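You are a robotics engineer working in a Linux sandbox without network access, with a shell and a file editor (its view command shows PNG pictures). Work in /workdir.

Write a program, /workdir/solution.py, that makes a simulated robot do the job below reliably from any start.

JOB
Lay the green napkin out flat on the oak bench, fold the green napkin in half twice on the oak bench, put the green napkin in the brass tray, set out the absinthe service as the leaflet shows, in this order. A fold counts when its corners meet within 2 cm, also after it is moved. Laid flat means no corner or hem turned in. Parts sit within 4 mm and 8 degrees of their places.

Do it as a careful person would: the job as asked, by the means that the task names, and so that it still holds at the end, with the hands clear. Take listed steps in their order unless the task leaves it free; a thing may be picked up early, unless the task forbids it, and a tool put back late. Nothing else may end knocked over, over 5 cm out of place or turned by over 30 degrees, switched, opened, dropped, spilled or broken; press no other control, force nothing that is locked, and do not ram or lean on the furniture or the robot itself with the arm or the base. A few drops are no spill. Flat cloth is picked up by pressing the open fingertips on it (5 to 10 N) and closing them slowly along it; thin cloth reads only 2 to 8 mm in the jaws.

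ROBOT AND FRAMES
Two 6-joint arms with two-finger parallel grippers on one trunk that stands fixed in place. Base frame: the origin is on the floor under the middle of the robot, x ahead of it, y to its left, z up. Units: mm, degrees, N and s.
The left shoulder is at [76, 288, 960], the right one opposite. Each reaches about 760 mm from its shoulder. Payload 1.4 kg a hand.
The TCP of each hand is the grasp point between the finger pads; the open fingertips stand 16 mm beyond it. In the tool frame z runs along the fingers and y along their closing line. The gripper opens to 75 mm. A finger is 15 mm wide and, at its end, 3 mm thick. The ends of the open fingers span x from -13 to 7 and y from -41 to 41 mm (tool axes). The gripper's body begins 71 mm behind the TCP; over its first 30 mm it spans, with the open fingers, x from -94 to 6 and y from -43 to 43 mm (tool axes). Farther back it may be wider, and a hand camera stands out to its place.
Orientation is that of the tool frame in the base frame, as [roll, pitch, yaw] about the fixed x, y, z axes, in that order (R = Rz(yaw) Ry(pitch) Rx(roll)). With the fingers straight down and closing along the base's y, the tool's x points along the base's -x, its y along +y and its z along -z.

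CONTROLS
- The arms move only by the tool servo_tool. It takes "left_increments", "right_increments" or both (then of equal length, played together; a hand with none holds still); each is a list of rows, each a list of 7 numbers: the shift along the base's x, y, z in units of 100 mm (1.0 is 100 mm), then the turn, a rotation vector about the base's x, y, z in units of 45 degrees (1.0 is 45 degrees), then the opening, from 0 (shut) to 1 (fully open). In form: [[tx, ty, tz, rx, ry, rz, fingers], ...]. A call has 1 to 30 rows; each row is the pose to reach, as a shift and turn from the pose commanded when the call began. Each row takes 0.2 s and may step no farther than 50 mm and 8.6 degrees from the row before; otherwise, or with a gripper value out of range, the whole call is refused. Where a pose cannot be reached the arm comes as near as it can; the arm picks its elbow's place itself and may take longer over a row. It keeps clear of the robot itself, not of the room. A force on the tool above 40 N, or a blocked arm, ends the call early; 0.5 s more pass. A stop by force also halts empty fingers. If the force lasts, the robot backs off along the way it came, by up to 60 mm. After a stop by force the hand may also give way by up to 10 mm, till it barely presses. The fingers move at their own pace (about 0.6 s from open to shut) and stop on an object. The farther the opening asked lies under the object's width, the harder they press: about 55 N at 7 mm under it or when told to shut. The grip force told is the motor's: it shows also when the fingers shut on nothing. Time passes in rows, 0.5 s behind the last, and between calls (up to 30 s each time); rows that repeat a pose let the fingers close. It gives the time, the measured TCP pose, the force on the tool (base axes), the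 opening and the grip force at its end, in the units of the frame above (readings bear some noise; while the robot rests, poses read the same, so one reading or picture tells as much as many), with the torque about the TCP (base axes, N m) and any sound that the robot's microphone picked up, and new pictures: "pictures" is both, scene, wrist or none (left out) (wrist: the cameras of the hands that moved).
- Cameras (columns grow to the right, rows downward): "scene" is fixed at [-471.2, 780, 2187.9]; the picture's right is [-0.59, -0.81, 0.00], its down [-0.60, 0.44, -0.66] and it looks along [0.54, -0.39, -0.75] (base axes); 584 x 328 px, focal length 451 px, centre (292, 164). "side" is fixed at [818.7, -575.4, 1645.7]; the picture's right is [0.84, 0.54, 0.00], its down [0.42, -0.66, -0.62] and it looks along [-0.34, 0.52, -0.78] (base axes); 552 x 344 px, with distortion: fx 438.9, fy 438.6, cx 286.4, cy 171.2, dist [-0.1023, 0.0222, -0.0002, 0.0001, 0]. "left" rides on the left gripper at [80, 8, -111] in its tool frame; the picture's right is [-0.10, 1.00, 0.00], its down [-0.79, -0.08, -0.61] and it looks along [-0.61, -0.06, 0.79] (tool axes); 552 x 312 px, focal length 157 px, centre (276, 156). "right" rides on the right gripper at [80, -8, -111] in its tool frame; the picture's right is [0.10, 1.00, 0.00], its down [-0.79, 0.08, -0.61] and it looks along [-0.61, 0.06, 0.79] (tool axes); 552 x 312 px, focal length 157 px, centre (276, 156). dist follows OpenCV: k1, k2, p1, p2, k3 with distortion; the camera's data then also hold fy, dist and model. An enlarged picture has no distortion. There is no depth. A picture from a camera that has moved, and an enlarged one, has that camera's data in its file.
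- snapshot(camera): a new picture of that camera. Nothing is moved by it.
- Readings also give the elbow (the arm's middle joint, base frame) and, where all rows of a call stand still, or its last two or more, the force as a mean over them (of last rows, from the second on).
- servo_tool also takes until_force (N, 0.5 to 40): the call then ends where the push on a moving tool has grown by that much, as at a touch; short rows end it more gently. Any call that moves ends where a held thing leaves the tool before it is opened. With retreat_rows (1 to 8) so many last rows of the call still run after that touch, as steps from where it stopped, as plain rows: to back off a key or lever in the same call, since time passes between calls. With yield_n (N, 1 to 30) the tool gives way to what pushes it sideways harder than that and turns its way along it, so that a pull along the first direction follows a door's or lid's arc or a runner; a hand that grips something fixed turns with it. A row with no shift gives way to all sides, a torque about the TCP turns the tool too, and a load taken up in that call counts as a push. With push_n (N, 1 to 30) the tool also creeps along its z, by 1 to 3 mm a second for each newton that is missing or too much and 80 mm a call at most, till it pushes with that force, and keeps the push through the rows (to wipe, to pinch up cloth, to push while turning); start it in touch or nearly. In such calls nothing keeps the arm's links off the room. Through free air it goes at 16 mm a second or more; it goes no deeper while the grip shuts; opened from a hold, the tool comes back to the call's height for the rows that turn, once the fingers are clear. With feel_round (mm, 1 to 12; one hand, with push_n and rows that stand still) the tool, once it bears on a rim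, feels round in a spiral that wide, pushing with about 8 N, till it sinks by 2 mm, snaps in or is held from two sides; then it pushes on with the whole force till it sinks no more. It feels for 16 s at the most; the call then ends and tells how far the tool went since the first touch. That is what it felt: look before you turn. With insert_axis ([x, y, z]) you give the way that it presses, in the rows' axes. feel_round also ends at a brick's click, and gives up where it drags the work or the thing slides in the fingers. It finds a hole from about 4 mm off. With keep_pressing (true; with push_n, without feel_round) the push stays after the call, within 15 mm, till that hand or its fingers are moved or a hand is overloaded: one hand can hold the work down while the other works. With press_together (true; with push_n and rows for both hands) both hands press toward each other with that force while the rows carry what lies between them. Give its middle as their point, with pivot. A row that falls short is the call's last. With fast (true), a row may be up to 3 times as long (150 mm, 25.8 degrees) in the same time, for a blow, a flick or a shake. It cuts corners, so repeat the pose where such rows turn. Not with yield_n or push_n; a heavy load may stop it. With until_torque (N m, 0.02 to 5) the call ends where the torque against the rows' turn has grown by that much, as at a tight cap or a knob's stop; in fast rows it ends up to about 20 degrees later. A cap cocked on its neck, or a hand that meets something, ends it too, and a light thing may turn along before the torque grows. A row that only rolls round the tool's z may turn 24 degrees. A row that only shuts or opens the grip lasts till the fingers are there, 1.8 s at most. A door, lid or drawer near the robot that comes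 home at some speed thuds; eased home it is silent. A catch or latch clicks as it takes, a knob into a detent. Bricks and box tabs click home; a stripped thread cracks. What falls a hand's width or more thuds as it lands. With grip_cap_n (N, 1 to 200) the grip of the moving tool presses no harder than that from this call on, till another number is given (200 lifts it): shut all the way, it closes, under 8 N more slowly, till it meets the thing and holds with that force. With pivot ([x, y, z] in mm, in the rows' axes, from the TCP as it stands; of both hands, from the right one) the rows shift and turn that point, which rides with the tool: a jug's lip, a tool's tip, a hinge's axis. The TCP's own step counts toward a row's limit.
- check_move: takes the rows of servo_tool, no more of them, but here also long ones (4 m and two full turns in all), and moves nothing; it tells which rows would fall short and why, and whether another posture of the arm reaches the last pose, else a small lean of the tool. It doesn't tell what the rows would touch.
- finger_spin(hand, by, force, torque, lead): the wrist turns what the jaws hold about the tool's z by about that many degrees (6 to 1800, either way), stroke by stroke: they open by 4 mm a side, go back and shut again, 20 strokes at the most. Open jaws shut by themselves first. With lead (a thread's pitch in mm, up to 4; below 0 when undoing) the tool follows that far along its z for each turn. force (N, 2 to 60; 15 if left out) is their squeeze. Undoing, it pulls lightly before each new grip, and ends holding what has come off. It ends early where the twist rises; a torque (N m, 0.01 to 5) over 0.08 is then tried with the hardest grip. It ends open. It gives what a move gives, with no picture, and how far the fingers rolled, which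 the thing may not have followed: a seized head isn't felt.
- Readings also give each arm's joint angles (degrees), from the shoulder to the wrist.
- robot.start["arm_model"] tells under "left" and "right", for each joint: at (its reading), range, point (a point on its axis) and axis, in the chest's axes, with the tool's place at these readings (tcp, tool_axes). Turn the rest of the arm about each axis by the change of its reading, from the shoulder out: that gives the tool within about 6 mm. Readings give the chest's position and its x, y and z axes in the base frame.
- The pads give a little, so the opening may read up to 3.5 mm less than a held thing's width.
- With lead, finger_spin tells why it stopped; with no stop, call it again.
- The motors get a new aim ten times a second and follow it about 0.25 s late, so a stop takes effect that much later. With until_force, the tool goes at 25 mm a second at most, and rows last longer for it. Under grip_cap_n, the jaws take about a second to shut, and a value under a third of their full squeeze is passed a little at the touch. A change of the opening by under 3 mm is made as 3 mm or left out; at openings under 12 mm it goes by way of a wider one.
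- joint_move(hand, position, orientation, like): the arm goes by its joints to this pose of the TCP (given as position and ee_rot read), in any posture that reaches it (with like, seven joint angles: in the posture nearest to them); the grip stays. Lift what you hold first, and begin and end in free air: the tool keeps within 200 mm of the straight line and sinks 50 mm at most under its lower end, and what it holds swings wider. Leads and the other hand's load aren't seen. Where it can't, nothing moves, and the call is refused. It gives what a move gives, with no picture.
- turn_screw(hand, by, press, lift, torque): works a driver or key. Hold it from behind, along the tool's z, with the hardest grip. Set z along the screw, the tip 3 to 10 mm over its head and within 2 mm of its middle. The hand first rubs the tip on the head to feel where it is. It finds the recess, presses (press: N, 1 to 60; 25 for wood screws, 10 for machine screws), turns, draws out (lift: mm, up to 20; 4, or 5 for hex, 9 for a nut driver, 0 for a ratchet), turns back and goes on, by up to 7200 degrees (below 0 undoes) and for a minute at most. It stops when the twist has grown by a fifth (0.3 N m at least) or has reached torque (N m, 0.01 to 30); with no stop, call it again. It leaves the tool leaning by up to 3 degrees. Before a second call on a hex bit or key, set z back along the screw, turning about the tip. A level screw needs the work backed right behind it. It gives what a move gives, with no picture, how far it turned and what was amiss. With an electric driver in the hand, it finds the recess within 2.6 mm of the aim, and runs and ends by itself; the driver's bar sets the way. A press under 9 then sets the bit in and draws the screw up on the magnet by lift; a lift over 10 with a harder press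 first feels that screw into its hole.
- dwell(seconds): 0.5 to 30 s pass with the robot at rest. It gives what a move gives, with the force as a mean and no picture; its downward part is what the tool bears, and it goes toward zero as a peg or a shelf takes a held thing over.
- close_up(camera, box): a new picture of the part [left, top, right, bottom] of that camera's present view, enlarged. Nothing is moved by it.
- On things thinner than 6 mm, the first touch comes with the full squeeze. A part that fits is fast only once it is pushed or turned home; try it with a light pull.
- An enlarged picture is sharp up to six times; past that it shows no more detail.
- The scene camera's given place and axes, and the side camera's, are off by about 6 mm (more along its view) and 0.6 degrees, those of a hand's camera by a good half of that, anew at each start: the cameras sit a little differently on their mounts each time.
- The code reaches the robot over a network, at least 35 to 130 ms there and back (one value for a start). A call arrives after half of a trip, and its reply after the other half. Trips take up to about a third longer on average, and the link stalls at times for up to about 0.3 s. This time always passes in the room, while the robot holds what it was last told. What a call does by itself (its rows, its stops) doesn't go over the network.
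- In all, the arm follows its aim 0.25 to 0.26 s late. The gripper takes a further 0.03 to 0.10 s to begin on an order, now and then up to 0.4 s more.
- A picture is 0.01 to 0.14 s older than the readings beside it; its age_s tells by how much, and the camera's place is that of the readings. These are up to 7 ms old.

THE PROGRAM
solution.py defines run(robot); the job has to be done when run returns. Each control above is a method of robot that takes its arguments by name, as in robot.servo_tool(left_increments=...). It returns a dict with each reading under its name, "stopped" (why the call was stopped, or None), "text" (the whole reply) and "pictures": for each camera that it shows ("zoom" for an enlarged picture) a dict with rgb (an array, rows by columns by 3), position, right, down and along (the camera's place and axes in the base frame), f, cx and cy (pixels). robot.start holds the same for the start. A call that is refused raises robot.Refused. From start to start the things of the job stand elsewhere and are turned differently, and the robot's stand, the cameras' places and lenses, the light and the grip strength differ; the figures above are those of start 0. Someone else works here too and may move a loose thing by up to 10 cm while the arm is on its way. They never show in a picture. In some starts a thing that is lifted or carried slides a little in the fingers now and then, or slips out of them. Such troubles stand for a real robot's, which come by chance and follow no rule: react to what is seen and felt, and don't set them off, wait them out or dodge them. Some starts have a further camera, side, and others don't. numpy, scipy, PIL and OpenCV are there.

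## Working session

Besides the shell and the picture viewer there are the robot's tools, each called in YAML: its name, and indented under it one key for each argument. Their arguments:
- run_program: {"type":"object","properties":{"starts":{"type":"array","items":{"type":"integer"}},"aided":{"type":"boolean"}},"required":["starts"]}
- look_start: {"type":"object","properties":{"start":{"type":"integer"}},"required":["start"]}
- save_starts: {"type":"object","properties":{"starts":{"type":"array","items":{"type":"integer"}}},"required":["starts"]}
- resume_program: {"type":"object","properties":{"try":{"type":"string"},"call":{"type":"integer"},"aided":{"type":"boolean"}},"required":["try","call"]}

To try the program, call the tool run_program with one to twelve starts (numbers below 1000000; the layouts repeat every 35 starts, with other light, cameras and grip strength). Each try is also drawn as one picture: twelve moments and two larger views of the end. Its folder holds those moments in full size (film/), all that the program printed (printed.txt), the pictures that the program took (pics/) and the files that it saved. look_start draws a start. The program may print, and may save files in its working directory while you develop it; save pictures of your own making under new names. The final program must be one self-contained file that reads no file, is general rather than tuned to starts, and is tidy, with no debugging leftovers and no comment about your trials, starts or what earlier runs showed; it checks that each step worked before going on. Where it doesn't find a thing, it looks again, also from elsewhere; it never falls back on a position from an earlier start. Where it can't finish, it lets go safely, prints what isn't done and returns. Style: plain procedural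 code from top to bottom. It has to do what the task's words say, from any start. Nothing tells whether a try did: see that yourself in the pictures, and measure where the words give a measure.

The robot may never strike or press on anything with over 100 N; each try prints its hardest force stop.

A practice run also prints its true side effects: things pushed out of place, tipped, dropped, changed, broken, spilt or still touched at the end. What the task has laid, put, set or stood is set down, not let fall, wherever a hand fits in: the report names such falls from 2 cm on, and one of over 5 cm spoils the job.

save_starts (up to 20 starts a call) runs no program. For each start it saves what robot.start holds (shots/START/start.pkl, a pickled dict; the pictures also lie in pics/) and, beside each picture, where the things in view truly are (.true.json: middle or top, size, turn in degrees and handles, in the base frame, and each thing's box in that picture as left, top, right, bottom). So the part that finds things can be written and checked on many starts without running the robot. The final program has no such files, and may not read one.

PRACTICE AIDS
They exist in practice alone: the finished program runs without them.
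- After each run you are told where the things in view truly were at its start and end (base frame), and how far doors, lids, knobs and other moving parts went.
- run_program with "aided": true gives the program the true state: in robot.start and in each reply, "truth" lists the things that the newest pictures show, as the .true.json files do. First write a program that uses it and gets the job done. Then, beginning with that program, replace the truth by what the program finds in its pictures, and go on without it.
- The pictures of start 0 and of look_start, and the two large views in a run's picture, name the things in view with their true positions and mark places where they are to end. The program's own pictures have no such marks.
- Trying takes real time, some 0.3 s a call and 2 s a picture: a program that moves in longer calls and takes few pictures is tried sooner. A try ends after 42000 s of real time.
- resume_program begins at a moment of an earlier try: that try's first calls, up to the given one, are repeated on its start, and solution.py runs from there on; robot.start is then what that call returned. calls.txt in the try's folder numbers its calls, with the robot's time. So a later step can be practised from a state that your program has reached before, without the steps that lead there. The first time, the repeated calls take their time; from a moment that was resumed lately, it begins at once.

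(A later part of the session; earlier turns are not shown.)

```bash
cd /workdir; cat dev/src/00_head.py dev/src/10_arm.py
```

```text
"""Spreads and folds the napkin, puts it in the tray and sets out the absinthe service.

Lengths are in mm, angles in degrees, places in the base frame.
"""
import cv2
import numpy as np
from scipy import ndimage
from scipy.optimize import least_squares
from scipy.spatial.distance import cdist
from scipy.spatial.transform import Rotation
from scipy.stats import theilslopes

X, Y, Z = STILL = np.eye(3)
BENCH = 735.0
ARM = {}
JOB = {}


class Unfinished(Exception):
    """A step that could not be brought to its end."""


# ---------------------------------------------------------------- geometry

def unit(v):
    v = np.asarray(v, float)
    return v / np.maximum(np.linalg.norm(v, axis=-1, keepdims=True), 1e-12)


def length(v):
    return np.linalg.norm(v, axis=-1)


def turn(vector):
    """The rotation matrix of a rotation vector in degrees."""
    return Rotation.from_rotvec(np.radians(vector)).as_matrix()


def turn_of(matrix):
    return np.degrees(Rotation.from_matrix(matrix).as_rotvec())


def heading(v):
    return np.degrees(np.arctan2(v[1], v[0]))


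def along(angle):
    angle = np.radians(angle)
    return np.stack([np.cos(angle), np.sin(angle), np.zeros_like(angle)], -1)


def wrap(angle, period=360):
    return (angle + period / 2) % period - period / 2


def at_height(point, z):
    return np.array([point[0], point[1], z], float)


def pointing(yaw=0.0, lean=0.0, lean_to=None):
    """Tool axes: fingers down and closing across `yaw`, their tips leant out towards `lean_to`."""
    axis = along((yaw if lean_to is None else lean_to) - 90)
    return turn(axis * lean) @ turn(Z * yaw) @ np.diag([-1.0, 1.0, -1.0])


# ---------------------------------------------------------------- arm model

SIDE = {"left": 1.0, "right": -1.0}
SHOULDER = {hand: np.array([60.0, 300.0 * side, 960.0]) for hand, side in SIDE.items()}
UPPER_ARM, FOREARM, FOREARM_BEND, WRIST = 264.0, 252.2, 13.76, 74.0
HAND = np.array([44.0, 0.0, 166.3])
RANGE = np.array([[-148, 173], [-88, 118], [22, 175], [-88, 88], [2, 178], [-118, 118]], float)
SAG = np.array([0, 0.02, 0.04, 0.17, 0.3, 0])
BACKLASH = np.array([0.14, 0.1, 0.0, 0.12, 0.04, 0.08])
DRAG = np.array([1.0, 0.3, 0.3, 0.06, 0.08, 0.1])
STIFFNESS = np.radians([80, 80, 80, 10, 10, 10])
FULL_OPENING = 75.0


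def other_hand(hand):
    return "left" if hand == "right" else "right"


def link_angles(q):
    return np.radians([q[..., 1], q[..., 1] + q[..., 2] - FOREARM_BEND, q[..., 1] + q[..., 2] + q[..., 3]])


def forward(hand, q):
    """Place and axes of the tool for one set of joint angles, or for many."""
    side, q = SIDE[hand], np.asarray(q, float)
    yaw = np.radians(-side * q[..., 0])
    upper, fore, wrist = link_angles(q)
    out = 20 + UPPER_ARM * np.sin(upper) + FOREARM * np.sin(fore) + WRIST * np.sin(wrist)
    up = UPPER_ARM * np.cos(upper) + FOREARM * np.cos(fore) + WRIST * np.cos(wrist)
    axes = Rotation.from_euler("ZYX", np.stack([yaw, wrist, np.radians(side * (90 - q[..., 4]))], -1)).as_matrix()
    axes = axes @ turn(-side * q[..., 5:] * Z)
    return SHOULDER[hand] + np.stack([out * np.cos(yaw), out * np.sin(yaw), up], -1) + axes @ HAND, axes


def joints(hand, place, axes):
    """The joint angles for a tool pose; out of reach, the elbow comes out overstretched."""
    side = SIDE[hand]
    wrist = place - axes @ HAND - SHOULDER[hand]
    yaw = heading(wrist)
    x, _, z = (turn(Z * -yaw) @ axes).T
    pitch = np.arctan2(z[0], z[2]) % (2 * np.pi)
    out, up = length(wrist[:2]) - 20 - WRIST * np.sin(pitch), wrist[2] - WRIST * np.cos(pitch)
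    stretch = (out ** 2 + up ** 2 - UPPER_ARM ** 2 - FOREARM ** 2) / (2 * UPPER_ARM * FOREARM)
    bend = np.arccos(np.clip(stretch, -1, 1))
    shoulder = np.degrees(np.arctan2(out, up) - np.arctan2(FOREARM * np.sin(bend), UPPER_ARM + FOREARM * np.cos(bend)))
    elbow = np.degrees(bend - max(0, stretch - 1)) + FOREARM_BEND
    normal = np.array([np.cos(pitch), 0, -np.sin(pitch)])
    return np.array([-side * yaw, shoulder, elbow, np.degrees(pitch) - shoulder - elbow,
                     90 + side * np.degrees(np.arcsin(np.clip(z[1], -1, 1))),
                     side * np.degrees(np.arctan2(x @ np.cross(normal, z), x @ normal))])


def leeway(hand, place, axes):
    """How many degrees the tightest joint has left at this pose; below 0 it is out of reach."""
    q = joints(hand, place, axes) - ARM[hand]["offset"]
    return min((q - RANGE[:, 0]).min(), (RANGE[:, 1] - q).min())


def weight_on_joints(hand, q):
    """The torques (N m) that the arm's own weight puts on its joints."""
    upper, fore, wrist = np.sin(link_angles(q))
    tilt = np.radians(q[4] - 90)
    on_wrist = wrist * (1.05 + 0.62 * np.cos(tilt)) + 0.07 * np.cos(link_angles(q)[2]) * np.cos(np.radians(q[5]))
    on_elbow = on_wrist + 5.44 * fore
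    return np.array([0, on_elbow + 8.93 * upper, on_elbow, on_wrist, -0.62 * np.sin(tilt) * -np.cos(link_angles(q)[2]), 0])


def push_on_joints(hand, q):
    """The torques (N m) that the motors need for the force that the tool is to exert."""
    return ARM[hand]["push"] @ slopes(hand, q)[:3] * np.degrees(0.001)


def slack(hand, q, way):
    """How far the links stand from their motors by sag and backlash, after moving that way."""
    weight = weight_on_joints(hand, q) - push_on_joints(hand, q)
    return SAG * weight + BACKLASH * np.tanh((weight - DRAG * way) / (0.6 * DRAG))


def friction(hand, q):
    """How far each motor's order has to lead it, to move it backward and to move it forward."""
    usual = np.array([0.42, 0.35 + 0.11 * abs(weight_on_joints(hand, q)[1]), 0.95, 0.8, 0.8, 0.75])
    return ARM[hand]["friction"] * [-usual, usual]


# ---------------------------------------------------------------- moving

def read_pose(hand, reply):
    return np.array(reply[hand + "_position"]), Rotation.from_euler("xyz", reply[hand + "_ee_rot"], degrees=True).as_matrix()


def slopes(hand, q):
    """The tool's shift and turn for a degree of each joint."""
    (place, axes), (places, all_axes) = forward(hand, q), forward(hand, q + 0.01 * np.eye(6))
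    return np.c_[places - place, turn_of(all_axes @ axes.T)].T / 0.01


def read_joints(hand, reply):
    """The motors' angles, from their own readings and the reading of the tool's pose together."""
    q = np.delete(reply[hand + "_joint angles"], 2)
    (place, axes), (read_place, read_axes) = forward(hand, q), read_pose(hand, reply)
    noise = np.array([0.12] * 3 + [0.04] * 3)
    table = slopes(hand, q) / noise[:, None]
    return q + np.linalg.solve(table.T @ table + np.eye(6) / 0.035 ** 2, table.T @ (np.r_[read_place - place, turn_of(read_axes @ axes.T)] / noise))


def take_readings(reply):
    JOB["reply"] = reply
    for hand, arm in ARM.items():
        q = read_joints(hand, reply)
        step = q - arm["motors"]
        arm["way"] = np.clip(arm["way"] + np.where(abs(step) > 0.06, step, 0) / 0.16, -1, 1)
        arm["motors"], arm["opening"] = q, reply[hand + "_opening"]
    return reply


def wake(robot):
    """Sets up what is known of the arms before they have moved."""
    JOB.clear()
    JOB["robot"] = robot
    for hand in SIDE:
        model, camera = robot.start["arm_model"][hand], robot.start["pictures"][hand]
        axes = turn(turn_of(np.array(model["tool_axes"]).T))
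        place = np.array(model["tcp"]) + robot.start["chest position"]
        q = read_joints(hand, robot.start)
        ARM[hand] = dict(motors=q, order=q, way=np.zeros(6), offset=np.zeros(6), aim=(place, axes), push=np.zeros(3), friction=np.ones((2, 6)),
                         grip=robot.start[hand + "_opening"], inner=-SIDE[hand], mount_error=np.zeros(6), lens=(camera["f"], np.array(camera["rgb"].shape[1::-1])),
                         mount=(axes.T @ (camera["position"] - place), axes.T @ camera_axes(camera)))
    take_readings(robot.start)


def true_joints(hand):
    arm = ARM[hand]
    return arm["motors"] + arm["offset"] + slack(hand, arm["motors"], arm["way"])


def tool(hand):
    """Where the tool truly is."""
    return forward(hand, true_joints(hand))


def send(orders, grips, rest=3, **options):
    """Plays joint orders with their openings, for one hand or both, and rests so many rows. Returns the last reply."""
    robot, count = JOB["robot"], max(len(order) for order in orders.values()) + rest
    orders = {hand: np.array([ARM[hand]["order"], *order] + [order[-1]] * (count - len(order))) for hand, order in orders.items()}
    grips = {hand: np.array([ARM[hand]["grip"], *grip] + [grip[-1]] * (count - len(grip))) for hand, grip in grips.items()}
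    parts = np.ones(count)
    limit = 2.9 if options.get("fast") else 0.96
    for hand, order in orders.items():
        places, axes = forward(hand, order)
        parts = np.max([parts, length(np.diff(places, axis=0)) / 50 / limit,
                        length(turn_of(axes[1:] @ axes[:-1].transpose(0, 2, 1))) / 8.6 / limit], axis=0)
    times = np.concatenate([k + np.arange(1, n + 1) / n for k, n in enumerate(np.ceil(parts).astype(int))])
    for first in range(0, len(times), 30):
        rows = {}
        for hand, arm in ((hand, ARM[hand]) for hand in orders):
            table = np.c_[orders[hand], grips[hand]]
            table = np.stack([np.interp(times[first:first + 30], np.arange(count + 1), column) for column in table.T], 1)
            (place, axes), (places, all_axes) = forward(hand, arm["order"]), forward(hand, table[:, :6])
            rows[hand + "_increments"] = np.c_[(places - place) / 100, turn_of(all_axes @ axes.T) / 45,
                                               np.clip(table[:, 6] / FULL_OPENING, 0, 1)].tolist()
            arm["order"], arm["grip"] = table[-1, :6], table[-1, 6]
        reply = take_readings(robot.servo_tool(**rows, **options))
        if reply["stopped"] or "out of reach" in reply["text"]:
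            for hand in orders:
                ARM[hand].update(order=ARM[hand]["motors"], aim=tool(hand), push=np.zeros(3))
            reply["stopped"] = reply["stopped"] or "out of reach"
            break
    return reply


def lead_of(hand):
    """By how much each motor's order lies ahead of it against the friction."""
    arm = ARM[hand]
    return arm["order"] - arm["motors"] - push_on_joints(hand, arm["motors"]) / STIFFNESS


def orders_for(hand, path, push=None):
    """The motor orders that take the links along a path of true joint angles, leading the friction.

    The force that the tool exerts changes evenly to `push` on the way.
    """
    arm = ARM[hand]
    last, lead, way = true_joints(hand), lead_of(hand), arm["way"]
    orders = []
    for q, arm["push"] in zip(path, np.linspace(arm["push"], arm["push"] if push is None else push, len(path) + 1)[1:]):
        moves = abs(q - last) > 0.07
        way = np.where(moves, np.sign(q - last), way)
        lead = np.clip(np.where(moves, 9 * way, lead), *friction(hand, q))
        last = np.where(moves, q, last)
        order = q - arm["offset"] - slack(hand, q, way) + lead + push_on_joints(hand, q) / STIFFNESS
        orders.append(np.clip(order, RANGE[:, 0] - [0, 0, 4, 0, 0, 0], RANGE[:, 1] - 1))
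    return orders


def line(start, end, step, count=None):
    """Poses along a straight line, the start left out."""
    spin = turn_of(end[1] @ start[1].T)
    count = count or max(1, int(np.ceil(max(length(end[0] - start[0]) / step, length(spin) / min(7.0, step / 3)))))
    return [(start[0] + (end[0] - start[0]) * k, turn(spin * k) @ start[1]) for k in np.arange(1, count + 1) / count]


def drive(paths, grip=None, push=None, free=True, **options):
    """Takes each hand through its true joint angles, one set a row, easing into the last.

    A move that ends in free air tells how much friction the joints have.
    """
    starts = {hand: true_joints(hand) for hand in paths}
    paths = {hand: np.array([starts[hand], *path]) for hand, path in paths.items()}
    paths = {hand: [*path[1:-1], *(path[-1] - np.outer([0.45, 0.15, 0], path[-1] - path[-2]))] for hand, path in paths.items()}
    reply = send({hand: orders_for(hand, path, push) for hand, path in paths.items()},
                 {hand: [ARM[hand]["grip"] if grip is None else grip] * len(path) for hand, path in paths.items()}, **options)
    for hand, path in paths.items():
        travel = path[-1] - [starts[hand], *path][-5:][0]
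        if free and not reply["stopped"]:
            share = np.where([travel < -0.7, travel > 0.7], np.clip(lead_of(hand) / friction(hand, path[-1]), 0.6, 1.5), 1)
            ARM[hand]["friction"] = np.clip(ARM[hand]["friction"] * share ** 0.4, 0.45, 1.9)
    return reply


def follow(paths, grip=None, **options):
    """Takes each hand through its list of true tool poses, one a row."""
    for hand, path in paths.items():
        ARM[hand]["aim"] = path[-1]
    return drive({hand: [joints(hand, *pose) for pose in path] for hand, path in paths.items()}, grip, **options)


def move(hand, *stops, step=35, grip=None, **options):
    """Straight lines through stops, each a place or a (place, axes) pair."""
    path = [ARM[hand]["aim"]]
    for stop in stops:
        path += line(path[-1], stop if isinstance(stop, tuple) else (np.asarray(stop, float), path[-1][1]), step)
    return follow({hand: path[1:]}, grip, **options)


def settle(hand, within=1.0, tries=4):
    """Brings the joints that stuck short of the aim up to it anew, from above. Returns the miss."""
    goal = joints(hand, *ARM[hand]["aim"])
    for _ in range(tries):
        q = true_joints(hand)
        effect = slopes(hand, q) * (goal - q) * np.array([1, 1, 1, 1.2, 1.2, 1.2])[:, None]
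        if length(effect.sum(1)) < within:
            break
        stuck = length(effect.T) > min(0.45 * within, 0.9 * length(effect.T).max())
        end = np.where(stuck, goal, q)
        back = end - stuck * np.where([0, 1, 1, 1, 0, 0], [0, 1, 1, -1, 0, 0], np.sign(goal - q))
        drive({hand: [back, back, back, (back + end) / 2, end]})
    return length(tool(hand)[0] - ARM[hand]["aim"][0])


def set_fingers(hands, opening, rows=1, **options):
    """Opens or shuts the fingers over so many rows while the arms keep their orders."""
    hands = [hands] if isinstance(hands, str) else hands
    return send({hand: [ARM[hand]["order"]] * rows for hand in hands},
                {hand: list(np.linspace(ARM[hand]["grip"], opening, rows + 1)[1:]) for hand in hands}, **options)


# Balls, each a middle in the tool's axes and a radius, that cover the hand but for its fingertips.
HAND_BALLS = np.array([[-44, 0, -235, 84], [-44, 0, -166, 62], [-44, 0, -112, 42], [30, 0, -135, 22], [85, 0, -118, 30]]
                      + [[x, y, z, radius] for y in (-30, 30) for x, z, radius in ((-78, -87, 22), (-44, -87, 24), (-10, -87, 22), (-55, -55, 18),
                                                                                  (-20, -50, 24), (-12, -20, 18))], float)


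def balls(hand, place, axes):
    """Balls that cover the hand and the forearm."""
    q = joints(hand, place, axes)
    upper, fore, _ = link_angles(q)
    out = along(-SIDE[hand] * q[0])
    elbow = SHOULDER[hand] + (20 + UPPER_ARM * np.sin(upper)) * out + UPPER_ARM * np.cos(upper) * Z
    forearm = elbow + np.outer(np.linspace(0, FOREARM, 5), np.sin(fore) * out + np.cos(fore) * Z)
    return np.r_[np.c_[place + HAND_BALLS[:, :3] @ axes.T, HAND_BALLS[:, 3]], np.c_[forearm, np.full(5, 60)]]


def clearance(poses, posts=None):
    """The least room that the arms have, from each other, the trunk, the bench and these posts (x, y, radius, top)."""
    parts = [balls(hand, *pose) for hand, pose in poses.items()]
    every = np.concatenate(parts)
    posts = JOB.get("posts", []) if posts is None else posts
    room = min((length(np.maximum(every[:, [0, 2]] - (135, 823), 0)) - 83).min(), (every[:, 2] - every[:, 3]).min() - BENCH)
    if len(posts):
        posts = np.array(posts)
        gaps = np.maximum([cdist(every[:, :2], posts[:, :2]) - posts[:, 2], every[:, 2:3] - posts[:, 3]], 0)
        room = min(room, (np.hypot(*gaps) - every[:, 3:]).min())
    if len(parts) == 2:
        room = min(room, (cdist(parts[0][:, :3], parts[1][:, :3]) - parts[0][:, 3:] - parts[1][:, 3]).min())
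    return room
```

```bash
cd /workdir; cat dev/src/15_plan.py dev/src/20_cam.py
```

```text
# ---------------------------------------------------------------- finding ways

def strain(hand, place, axes, alone=False):
    """What it costs to hold this pose: nothing in an easy posture with room all round."""
    poses = {hand: (place, axes)} if alone else {hand: (place, axes), other_hand(hand): ARM[other_hand(hand)]["aim"]}
    return 3 * max(0, 54 - joints(hand, place, axes)[2]) + 20 * max(0, 5 - leeway(hand, place, axes)) + 4 * max(0, 5 - clearance(poses))


def resting(hand):
    """A pose out of the other arm's way."""
    return np.array([330.0, 330 * SIDE[hand], 1010]), pointing(0, 14)


def reaching(hand, place, yaw):
    """Downward tool axes that close across `yaw` as far as the wrist turns, leant out just enough for an easy posture."""
    out = heading(place - SHOULDER[hand])
    for lean in range(0, 85, 2):
        axes = pointing(out + np.clip(wrap(yaw - out), -108, 108), lean, out)
        q = joints(hand, place, axes)
        if q[2] > 55 + max(0, 20 - lean) / 2 and q[3] < 80:
            break
    return axes


def easiest(wishes, start):
    """Poses at the wished places, turned away from the wished axes only as far as reach and room demand, and their cost."""
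    def poses(spins):
        return {hand: (place, turn(spin) @ axes) for (hand, (place, axes)), spin in zip(wishes.items(), spins.reshape(-1, 3))}

    def faults(spins):
        both = {**{hand: ARM[hand]["aim"] for hand in SIDE}, **poses(spins)}
        q = np.array([joints(hand, *both[hand]) - ARM[hand]["offset"] for hand in wishes])
        tight = np.maximum(0, np.maximum(RANGE[:, 0] + [6, 6, 34, 6, 6, 6] - q, q - RANGE[:, 1] + 6))
        return np.r_[(spins.reshape(-1, 3) / [14, 14, 7]).ravel(), tight.ravel(), max(0, 16 - clearance(both)) / 1.5]

    def solve(first):
        spins = np.concatenate([turn_of(first[hand] @ axes.T) for hand, (_, axes) in wishes.items()])
        return least_squares(faults, spins + 0.01, x_scale=10, ftol=0.002, max_nfev=25)

    fit = solve({hand: start[hand][1] for hand in wishes})
    if fit.cost > 300:
        fit = min(fit, solve({hand: reaching(hand, wishes[hand][0], yaw_of(hand, start[hand])) for hand in wishes}), key=lambda fit: fit.cost)
    return poses(fit.x), fit.cost


def yaw_of(hand, pose=None):
    q = joints(hand, *(pose or ARM[hand]["aim"]))
    return -SIDE[hand] * (q[0] - q[5])


def raised(hand, pose, height):
    place = at_height(pose[0], max(height, pose[0][2]))
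    return place, pose[1] if strain(hand, place, pose[1], alone=True) < 30 else reaching(hand, place, yaw_of(hand, pose))


def arc(hand, start, end, shares):
    """Poses on the joint-wise way between two poses, the tool kept as high as the lower of them."""
    first, last = joints(hand, *start), joints(hand, *end)
    places, axes = forward(hand, first + np.outer(shares, last - first))
    places[:, 2] = np.maximum(places[:, 2], min(start[0][2], end[0][2]))
    return list(zip(places, axes))


def swing(goals, grip=None, **options):
    """Takes the hands together, joint-wise, to their poses."""
    count = 1
    for hand, goal in goals.items():
        places, axes = map(np.array, zip(*arc(hand, ARM[hand]["aim"], goal, np.linspace(0, 1, 9))))
        count = max(count, 1 + int(8 * max(length(np.diff(places, axis=0)).max() / 42,
                                           length(turn_of(axes[1:] @ axes[:-1].transpose(0, 2, 1))).max() / 7.6)))
    return follow({hand: arc(hand, ARM[hand]["aim"], goal, np.arange(1, count + 1) / count) for hand, goal in goals.items()}, grip, **options)


def room_on_way(legs):
    """The least clearance on a row of swings."""
    poses, room = {hand: ARM[hand]["aim"] for hand in SIDE}, np.inf
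    for leg in legs:
        ways = [arc(hand, poses[hand], leg.get(hand, poses[hand]), np.linspace(0.08, 1, 12)) for hand in SIDE]
        room = min(room, *(clearance(dict(zip(SIDE, pair))) for pair in zip(*ways)))
        poses.update(leg)
    return room


def travel(goals, grip=None):
    """Takes the hands to their poses by the first of some ways that keeps clear of everything."""
    now = {hand: ARM[hand]["aim"] for hand in SIDE}
    enough = min(15, clearance(now) - 2, clearance({**now, **goals}) - 2)
    up, over = ({hand: raised(hand, poses[hand], 950) for hand in goals} for poses in (now, goals))
    ways = [[goals], [up, goals], [over, goals], [up, over, goals]]
    for hand in goals:
        ways += [[up, {hand: resting(hand)}, over, goals], [up, {hand: over[hand]}, over, goals]]
    ways.append([up, {hand: resting(hand) for hand in goals}, over, goals])
    best = None
    for legs in ways:
        room = room_on_way(legs)
        if best is None or room > best[0]:
            best = room, legs
        if room >= enough:
            break
    log('   travel', len(best[1]), round(best[0]), round(enough)) if len(best[1]) > 1 or best[0] < 0 else None  #dev
    if best[0] < min(enough, 0) - 8:
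        raise Unfinished("the arms have no clear way")
    for leg in best[1]:
        reply = swing(leg, grip)
    return reply


def glide(poses, step=35, **options):
    """Takes the hands together along straight lines to their poses."""
    count = max(len(line(ARM[hand]["aim"], pose, step)) for hand, pose in poses.items())
    return follow({hand: line(ARM[hand]["aim"], pose, step, count) for hand, pose in poses.items()}, **options)


def shift(ways, step=35, **options):
    return glide({hand: (ARM[hand]["aim"][0] + way, ARM[hand]["aim"][1]) for hand, way in ways.items()}, step, **options)


def raise_by(hands, height, step=35, **options):
    return shift({hand: height * Z for hand in hands}, step, **options)


def viewpoint(hand, target, bearing, slant, distance, alone=False):
    """The easiest pose from which a hand's camera sees the target from that side, clear of its fingers, and its cost."""
    ray = -(np.sin(np.radians(slant)) * along(bearing) + np.cos(np.radians(slant)) * Z)
    base = turn(slant * along(bearing + 90)) @ pointing()
    best = None
    for roll in range(0, 360, 20):
        for ahead in (0, 10):
            axes = turn(roll * ray) @ base @ turn(ahead * Y)
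            pose = target - distance * ray - axes @ ARM[hand]["mount"][0], axes
            cost = strain(hand, *pose, alone) + length(joints(hand, *pose) - joints(hand, *ARM[hand]["aim"])) / 30
            if best is None or cost < best[1]:
                best = pose, cost
    return best


def stand_back(*hands, grip=FULL_OPENING):
    travel({hand: resting(hand) for hand in hands}, grip)


def inspect(hand, points, count=3, slant=25, distance=300, first=None):
    """Enlarged pictures of these points from sides that lie as far apart as the arm can reach."""
    target = (np.min(points, axis=0) + np.max(points, axis=0)) / 2
    home = heading(SHOULDER[hand] - target) if first is None else first
    options = {side: viewpoint(hand, target, home + side, slant, distance) for side in range(-100, 101, 25)}
    limit = max(30, sorted(cost for _, cost in options.values())[count - 1])
    sides = [side for side, (_, cost) in options.items() if cost <= limit]
    views = []
    for k in np.linspace(0, len(sides) - 1, count).round().astype(int) if count > 1 else [np.argmin(np.abs(sides))]:
        travel({hand: options[sides[k]][0]}, FULL_OPENING)
        views.append(look(hand, points))
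    return views


def square_round(middle, half):
    return np.array([at_height(middle, BENCH) + (x, y, 0) for x in (-half, half) for y in (-half, half)])
# ---------------------------------------------------------------- cameras

def camera_axes(picture):
    return turn(turn_of(np.stack([picture["right"], picture["down"], picture["along"]], 1)))


def camera_pose(hand, q, mount_error):
    place, axes = forward(hand, q)
    shift, spin = ARM[hand]["mount"]
    return place + (axes @ (shift + mount_error[..., :3])[..., None])[..., 0], axes @ turn(mount_error[..., 3:]) @ spin


def view_of(hand, picture):
    """A picture of a hand's camera, taken at rest, with its true pose."""
    arm, other = ARM[hand], other_hand(hand)
    return update_view(dict(hand=hand, q=true_joints(hand) - arm["offset"], play=np.zeros(6), rgb=picture["rgb"], f=picture["f"],
                            opening=arm["opening"], centre=np.array([picture["cx"], picture["cy"]]) - 0.5, other=balls(other, *tool(other))))


def look(hand, points=None):
    """A picture from a hand, enlarged to just show these points if some are given."""
    robot = JOB["robot"]
    if points is None:
        return view_of(hand, robot.snapshot(camera=hand)["pictures"][hand])
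    f, size = ARM[hand]["lens"]
    place, axes = camera_pose(hand, true_joints(hand), ARM[hand]["mount_error"])
    pixels = project(dict(place=place, axes=axes, f=f, centre=size / 2), points)
    half = np.clip(np.ptp(pixels, axis=0) / 2, size / 12, size / 2)
    middle = np.clip((pixels.min(0) + pixels.max(0)) / 2, half, size - half)
    return view_of(hand, robot.close_up(camera=hand, box=[*(middle - half).tolist(), *(middle + half).tolist()])["pictures"]["zoom"])


def project(view, points):
    local = (np.asarray(points, float) - view["place"]) @ view["axes"]
    return view["centre"] + view["f"] * local[..., :2] / np.maximum(local[..., 2:], 1.0)


def rays(view, pixels):
    flat = (np.asarray(pixels, float) - view["centre"]) / view["f"]
    return unit(np.concatenate([flat, np.ones_like(flat[..., :1])], -1)) @ view["axes"].T


def on_level(view, pixels, z):
    """Where the rays of these pixels meet the level z."""
    ray = rays(view, pixels)
    return view["place"] + ray * (z - view["place"][2]) / np.minimum(ray[..., 2:], -1e-3)


def sample(image, pixels, outside=0):
    """The image's values at pixel places, of any shape."""
    flat = np.clip(pixels, -10, 4000).reshape(-1, 2).astype(np.float32)
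    padded = np.concatenate([flat, np.zeros((-len(flat) % 512, 2), np.float32)]).reshape(-1, 512, 2)
    values = cv2.remap(image, padded, None, cv2.INTER_LINEAR, borderValue=(outside,) * 4)
    return values.reshape(-1, *image.shape[2:])[:len(flat)].reshape(*pixels.shape[:-1], *image.shape[2:])


def hidden(view):
    """The mask of the pixels that the camera's own gripper or the other arm covers."""
    place, axes = view["tool"]
    mask = np.zeros(view["rgb"].shape[:2], np.uint8)
    half = view["opening"] / 2
    solids = [[(x, y, z) for x in (-96, 8) for y in (-50, 50) for z in (-60, -112)],
              [(x, y, z) for x in (-80, -8) for y in (-36, 36) for z in (-100, -160)]]
    for side in (-1, 1):
        solids.append([(x, side * (half + y), z) for xs, ys, z in (((-16, 10), (-3, 6), 19), ((-90, 8), (-3, 30), -55), ((-90, 8), (-3, 30), -72))
                       for x in xs for y in ys])
    for solid in solids:
        pixels = np.clip(project(view, place + np.array(solid, float) @ axes.T), -3000, 3000)
        cv2.fillConvexPoly(mask, cv2.convexHull(pixels.round().astype(np.int32)), 1)
    for ball in view.get("other", []):
        ray = ball[:3] - view["place"]
        if ray @ view["axes"][:, 2] > ball[3]:
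            rim = ball[:3] + 1.1 * ball[3] * unit(np.cross(ray, along(np.arange(0, 360, 30)) @ view["axes"].T))
            cv2.fillConvexPoly(mask, np.clip(project(view, rim), -3000, 3000).round().astype(np.int32), 1)
    return mask > 0


# ---------------------------------------------------------------- calibration

CALIBRATION_POSES = [(12, 24, 78, 78, 60, 31), (10, 2, 105, 62, 58, 25), (-7, -7, 97, 81, 58, -30), (10, 24, 87, 45, 60, -95),
                     (-9, -7, 83, 80, 60, -110), (28, -34, 108, 63, 89, -99), (42, -13, 132, 52, 118, -98), (30, 24, 82, 76, 115, -60),
                     (38, 3, 101, 60, 120, 29), (28, 40, 62, 70, 115, 45), (-15, 35, 70, 80, 60, 108), (9, -9, 125, 40, 70, 72)]


def level_grid(low, high, cell, z):
    """Points of a level, indexed [x, y]."""
    x, y = np.meshgrid(np.arange(low[0], high[0], cell), np.arange(low[1], high[1], cell), indexing="ij")
    return np.stack([x, y, np.full_like(x, z)], -1)


def seen(view, points):
    """Which of these points lie in the picture, and not behind the hand."""
    if "clear" not in view:
        view["clear"] = (~hidden(view)).astype(np.uint8) * 255
    return (sample(view["clear"], project(view, points)) > 250) & ((points - view["place"]) @ view["axes"][:, 2] > 10)


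def blur(image, sigma, weight=None):
    if weight is None:
        return cv2.GaussianBlur(image.astype(np.float32), (0, 0), sigma)
    total = np.maximum(blur(weight, sigma), 1e-4)
    if image.ndim == 3:
        weight, total = weight[..., None], total[..., None]
    return blur(image * weight, sigma) / total


def grain(view, grid):
    """The bench as seen from straight above with only its fine pattern left, and where that holds."""
    colour = sample(view["rgb"].astype(np.float32), project(view, grid))
    valid = seen(view, grid) & (length(grid - view["place"]) < 2.6 * (view["place"][2] - BENCH))
    light = np.log(colour.sum(2) + 30)
    fine = blur(light, 0.9, valid) - blur(light, 6, valid)
    return fine / np.sqrt(blur(fine ** 2, 8, valid) + 0.006 ** 2) * valid, ndimage.binary_erosion(valid, iterations=5)


def match_features(views, grid):
    """Points that two views share, found from far off: the views' numbers and the points in each."""
    sift, found, pairs = cv2.SIFT_create(nfeatures=1500, contrastThreshold=0.03, edgeThreshold=20), [], []
    for view in views:
        fine, valid = grain(view, grid)
        image = np.clip(128 + 45 * fine, 0, 255).astype(np.uint8)
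        points = list({point.pt: point for point in sift.detect(image, valid.astype(np.uint8)) if point.size > 3}.values())
        for point in points:
            point.angle = 0
        points, marks = sift.compute(image, points)
        found.append((sample(grid.astype(np.float32), np.array([point.pt for point in points])), np.sqrt(marks / marks.sum(1, keepdims=True)))
                     if len(points) > 1 else None)
    for i, j in zip(*np.triu_indices(len(views), 1)):
        if found[i] is None or found[j] is None:
            continue
        likeness = found[i][1] @ found[j][1].T * (cdist(found[i][0], found[j][0]) < 110)
        best = likeness.argmax(1)
        second, top = np.partition(likeness, -2, axis=1)[:, -2:].T
        good = (1 - top < 0.7 * (1 - second)) & (top > 0.85) & (likeness.argmax(0)[best] == np.arange(len(best)))
        one, other = found[i][0][good], found[j][0][best[good]]
        if len(one) >= 10:
            _, agree = cv2.estimateAffine2D(one[:, :2].copy(), other[:, :2].copy(), ransacReprojThreshold=5)
            if agree is not None and agree.sum() >= 8:
                pairs += [(i, j, *a, *b) for a, b in zip(one[agree[:, 0] > 0], other[agree[:, 0] > 0])]
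    return np.array(pairs).reshape(-1, 8)


def pose_equations(views, points, sightings, noise, relief):
    """The normal equations for small shifts and turns of the views, and how the points follow their solution.

    A sighting is a point's number, a view's number, the place at which it was seen and a 2 x 2 weight.
    Most points lie within `relief` of the bench.
    """
    point, shot, seen_at, weights = sightings
    place = np.array([view["place"] for view in views])[shot]

    def misses(change):
        ray, start = (seen_at - place) @ turn(change[3:]).T, place + change[:3]
        return np.einsum("nij,nj->ni", weights, (start + ray / ray[:, 2:] * (points[point, 2:] - start[:, 2:]) - points[point])[:, :2])

    miss, share = misses(np.zeros(6)), min(0.6, 60 / len(point) ** 0.5)
    trust = share * noise / (noise ** 2 + (miss ** 2).sum(1))[:, None, None]
    by_view = np.stack([(misses(change) - miss) / 0.01 for change in 0.01 * np.eye(6)] + [miss], 2) * trust
    slant = (seen_at - place)[:, :2] / (seen_at - place)[:, 2:]
    by_point = weights @ np.concatenate([np.tile(-np.eye(2), (len(point), 1, 1)), slant[:, :, None]], 2) * trust
    own, mixed = np.tile(1e-6 * np.eye(3), (len(points), 1, 1)), by_point.transpose(0, 2, 1) @ by_view
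    np.add.at(own, point, by_point.transpose(0, 2, 1) @ by_point)
    shared, normal = np.zeros((len(points), 3, 6 * len(views) + 1)), np.zeros((6 * len(views) + 1,) * 2)
    for k in range(len(views)):
        columns, mine = np.r_[6 * k:6 * k + 6, -1], shot == k
        normal[np.ix_(columns, columns)] += np.einsum("nij,nik->jk", by_view[mine], by_view[mine])
        shared[np.ix_(point[mine], range(3), columns)] += mixed[mine]
    height = points[:, 2] - BENCH
    pull = (share * relief / (relief ** 2 + height ** 2)) ** 2
    own[:, 2, 2] += pull
    shared[:, 2, -1] += pull * height
    following = np.linalg.inv(own) @ shared
    return (normal - shared.reshape(-1, len(normal)).T @ following.reshape(-1, len(normal)))[:-1], following, length(miss)


def fit_arms(views, points, sight, noise, relief):
    """One step of fitting joint offsets, camera mounts and the points to the sightings. Returns their misses."""
    normal, following, misses = pose_equations(views, points, sight, noise, relief)
    effect = np.zeros((6 * len(views), 24 + 6 * len(views)))
    for k, view in enumerate(views):
        arm, first = ARM[view["hand"]], 12 * list(SIDE).index(view["hand"])
        places, axes = camera_pose(view["hand"], view["q"] + view["play"] + arm["offset"] + 0.01 * np.eye(12, 6),
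                                   arm["mount_error"] + 0.01 * np.eye(12, 6, -6))
        slope = np.c_[places - view["place"], turn_of(axes @ view["axes"].T)].T / 0.01
        effect[6 * k:6 * k + 6, np.r_[first:first + 12, 24 + 6 * k:30 + 6 * k]] = np.c_[slope, slope[:, :6]]
    x = np.concatenate([np.r_[ARM[hand]["offset"], ARM[hand]["mount_error"]] for hand in SIDE] + [view["play"] for view in views])
    spread = np.r_[np.tile([1.0] * 3 + [2.0] * 3 + [3.0] * 3 + [0.25] * 3, 2), [0.05] * 6 * len(views)]
    step = -np.linalg.solve(effect.T @ normal[:, :-1] @ effect + np.diag(spread ** -2), effect.T @ normal[:, -1] + x / spread ** 2)
    points -= np.clip(following @ np.r_[effect @ step, 1], -4 * noise, 4 * noise)
    parts = (x + step).reshape(-1, 6)
    for k, hand in enumerate(SIDE):
        ARM[hand]["offset"], ARM[hand]["mount_error"] = parts[2 * k:2 * k + 2]
    for view, view["play"] in zip(views, parts[4:]):
        update_view(view)
    return misses


def match_patches(views, points, cell, size=17):
    """Sightings of the level patches round these points: where each view shows the pattern that they have in common."""
    square = level_grid([-cell * (size - 1) / 2] * 2, [cell * size / 2] * 2, cell, 0)
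    patches, valid = np.zeros((len(views), len(points), size, size), np.float32), np.zeros((len(views), len(points)), bool)
    for k, view in enumerate(views):
        near = length(points - view["place"]) < 2.3 * (view["place"][2] - BENCH)
        valid[k] = near & seen(view, points[:, None, None] + 1.3 * square[::size // 2, ::size // 2]).all((1, 2))
        light, coarse = np.log(view["rgb"].sum(2) + 30.0), cell * view["f"] / (view["place"][2] - BENCH)
        fine = blur(light, 0.5 * coarse) - blur(light, 3.5 * coarse, view["clear"] / 255)
        if valid[k].any():
            patches[k, valid[k]] = sample(fine, project(view, points[valid[k], None, None] + square))
    patches -= patches.mean((2, 3), keepdims=True)
    patches /= patches.std((2, 3), keepdims=True) + 0.002
    common = patches.sum(0) / np.maximum(valid.sum(0), 1)[:, None, None]
    shot, point = np.nonzero(valid & (valid.sum(0) > 3))
    own, others = patches[shot, point], common[point] + (common[point] - patches[shot, point]) / (valid.sum(0)[point, None, None] - 1)
    own_slope, slope = (np.stack(np.gradient(part, cell, axis=(1, 2)), 1).reshape(len(point), 2, -1) for part in (own, others))
    strength, axes = np.linalg.eigh((lambda m: m + m.transpose(0, 2, 1))(own_slope @ slope.transpose(0, 2, 1)) / 2 / size ** 2)
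    strength, change = np.maximum(strength, 1e-6), (common[point] - own).reshape(len(point), -1)
    shift = np.einsum("nij,nj->ni", axes, np.einsum("nji,njk,nk->ni", axes, slope, change) / size ** 2 / (strength + 0.002 / cell ** 2))
    left_over = (change - np.einsum("ni,nik->nk", shift, slope)).var(1)
    good = (left_over < 0.45) & (length(shift) < 2.5 * cell)
    weights = np.sqrt(strength / (strength + (0.1 * left_over[:, None] + 0.01) / cell ** 2))[:, :, None] * axes.transpose(0, 2, 1)
    return point[good], shot[good], (points[point] + np.c_[shift, 0 * point])[good], weights[good]


def fit_calibration(views):
    """Returns the share of the sightings of the bench that agree within a millimetre."""
    grid = level_grid((130, -520), (950, 760), 2.0, BENCH)
    for noises in ([30, 20, 12, 8, 5, 3, 3], [5, 3, 2]):
        pairs = match_features(views, grid)
        pairs = pairs[::1 + len(pairs) // 3000]
        if len(pairs) < 40:
            return 0
        points, shots = (pairs[:, 2:5] + pairs[:, 5:]) / 2, pairs[:, :2].T.ravel().astype(int)
        pixels = np.array([project(views[k], point) for k, point in zip(shots, np.r_[pairs[:, 2:5], pairs[:, 5:]])])
        for noise in noises:
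            seen_at = np.zeros((len(shots), 3))
            for k, view in enumerate(views):
                seen_at[shots == k] = on_level(view, pixels[shots == k], BENCH)
            fit_arms(views, points, (np.tile(np.arange(len(pairs)), 2), shots, seen_at, np.tile(np.eye(2), (len(shots), 1, 1))), noise, 20)
    points = grid[::15, ::15].reshape(-1, 3).copy()
    for cell in (4, 4, 3, 3, 2, 2, 2, 1.5, 1.5, 1.5):
        misses = fit_arms(views, points, match_patches(views, points, cell), cell / 3, cell / 2)
    return (misses < 1).mean()


def update_view(view):
    """Gives a view the pose that the present calibration tells."""
    arm = ARM[view["hand"]]
    q = view["q"] + view["play"] + arm["offset"]
    view["tool"], (view["place"], view["axes"]) = forward(view["hand"], q), camera_pose(view["hand"], q, arm["mount_error"])
    return view


def calibrate():
    """Looks round with both hands and finds how their true poses differ from the readings."""
    views = []
    for right, left in zip(CALIBRATION_POSES, np.roll(CALIBRATION_POSES, -6, axis=0)):
        swing({"right": forward("right", right), "left": forward("left", left)}, grip=FULL_OPENING)
        views += [look(hand) for hand in SIDE]
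    fit = fit_calibration(views)
    for hand in SIDE:
        ARM[hand]["aim"] = tool(hand)
    return views, fit
```

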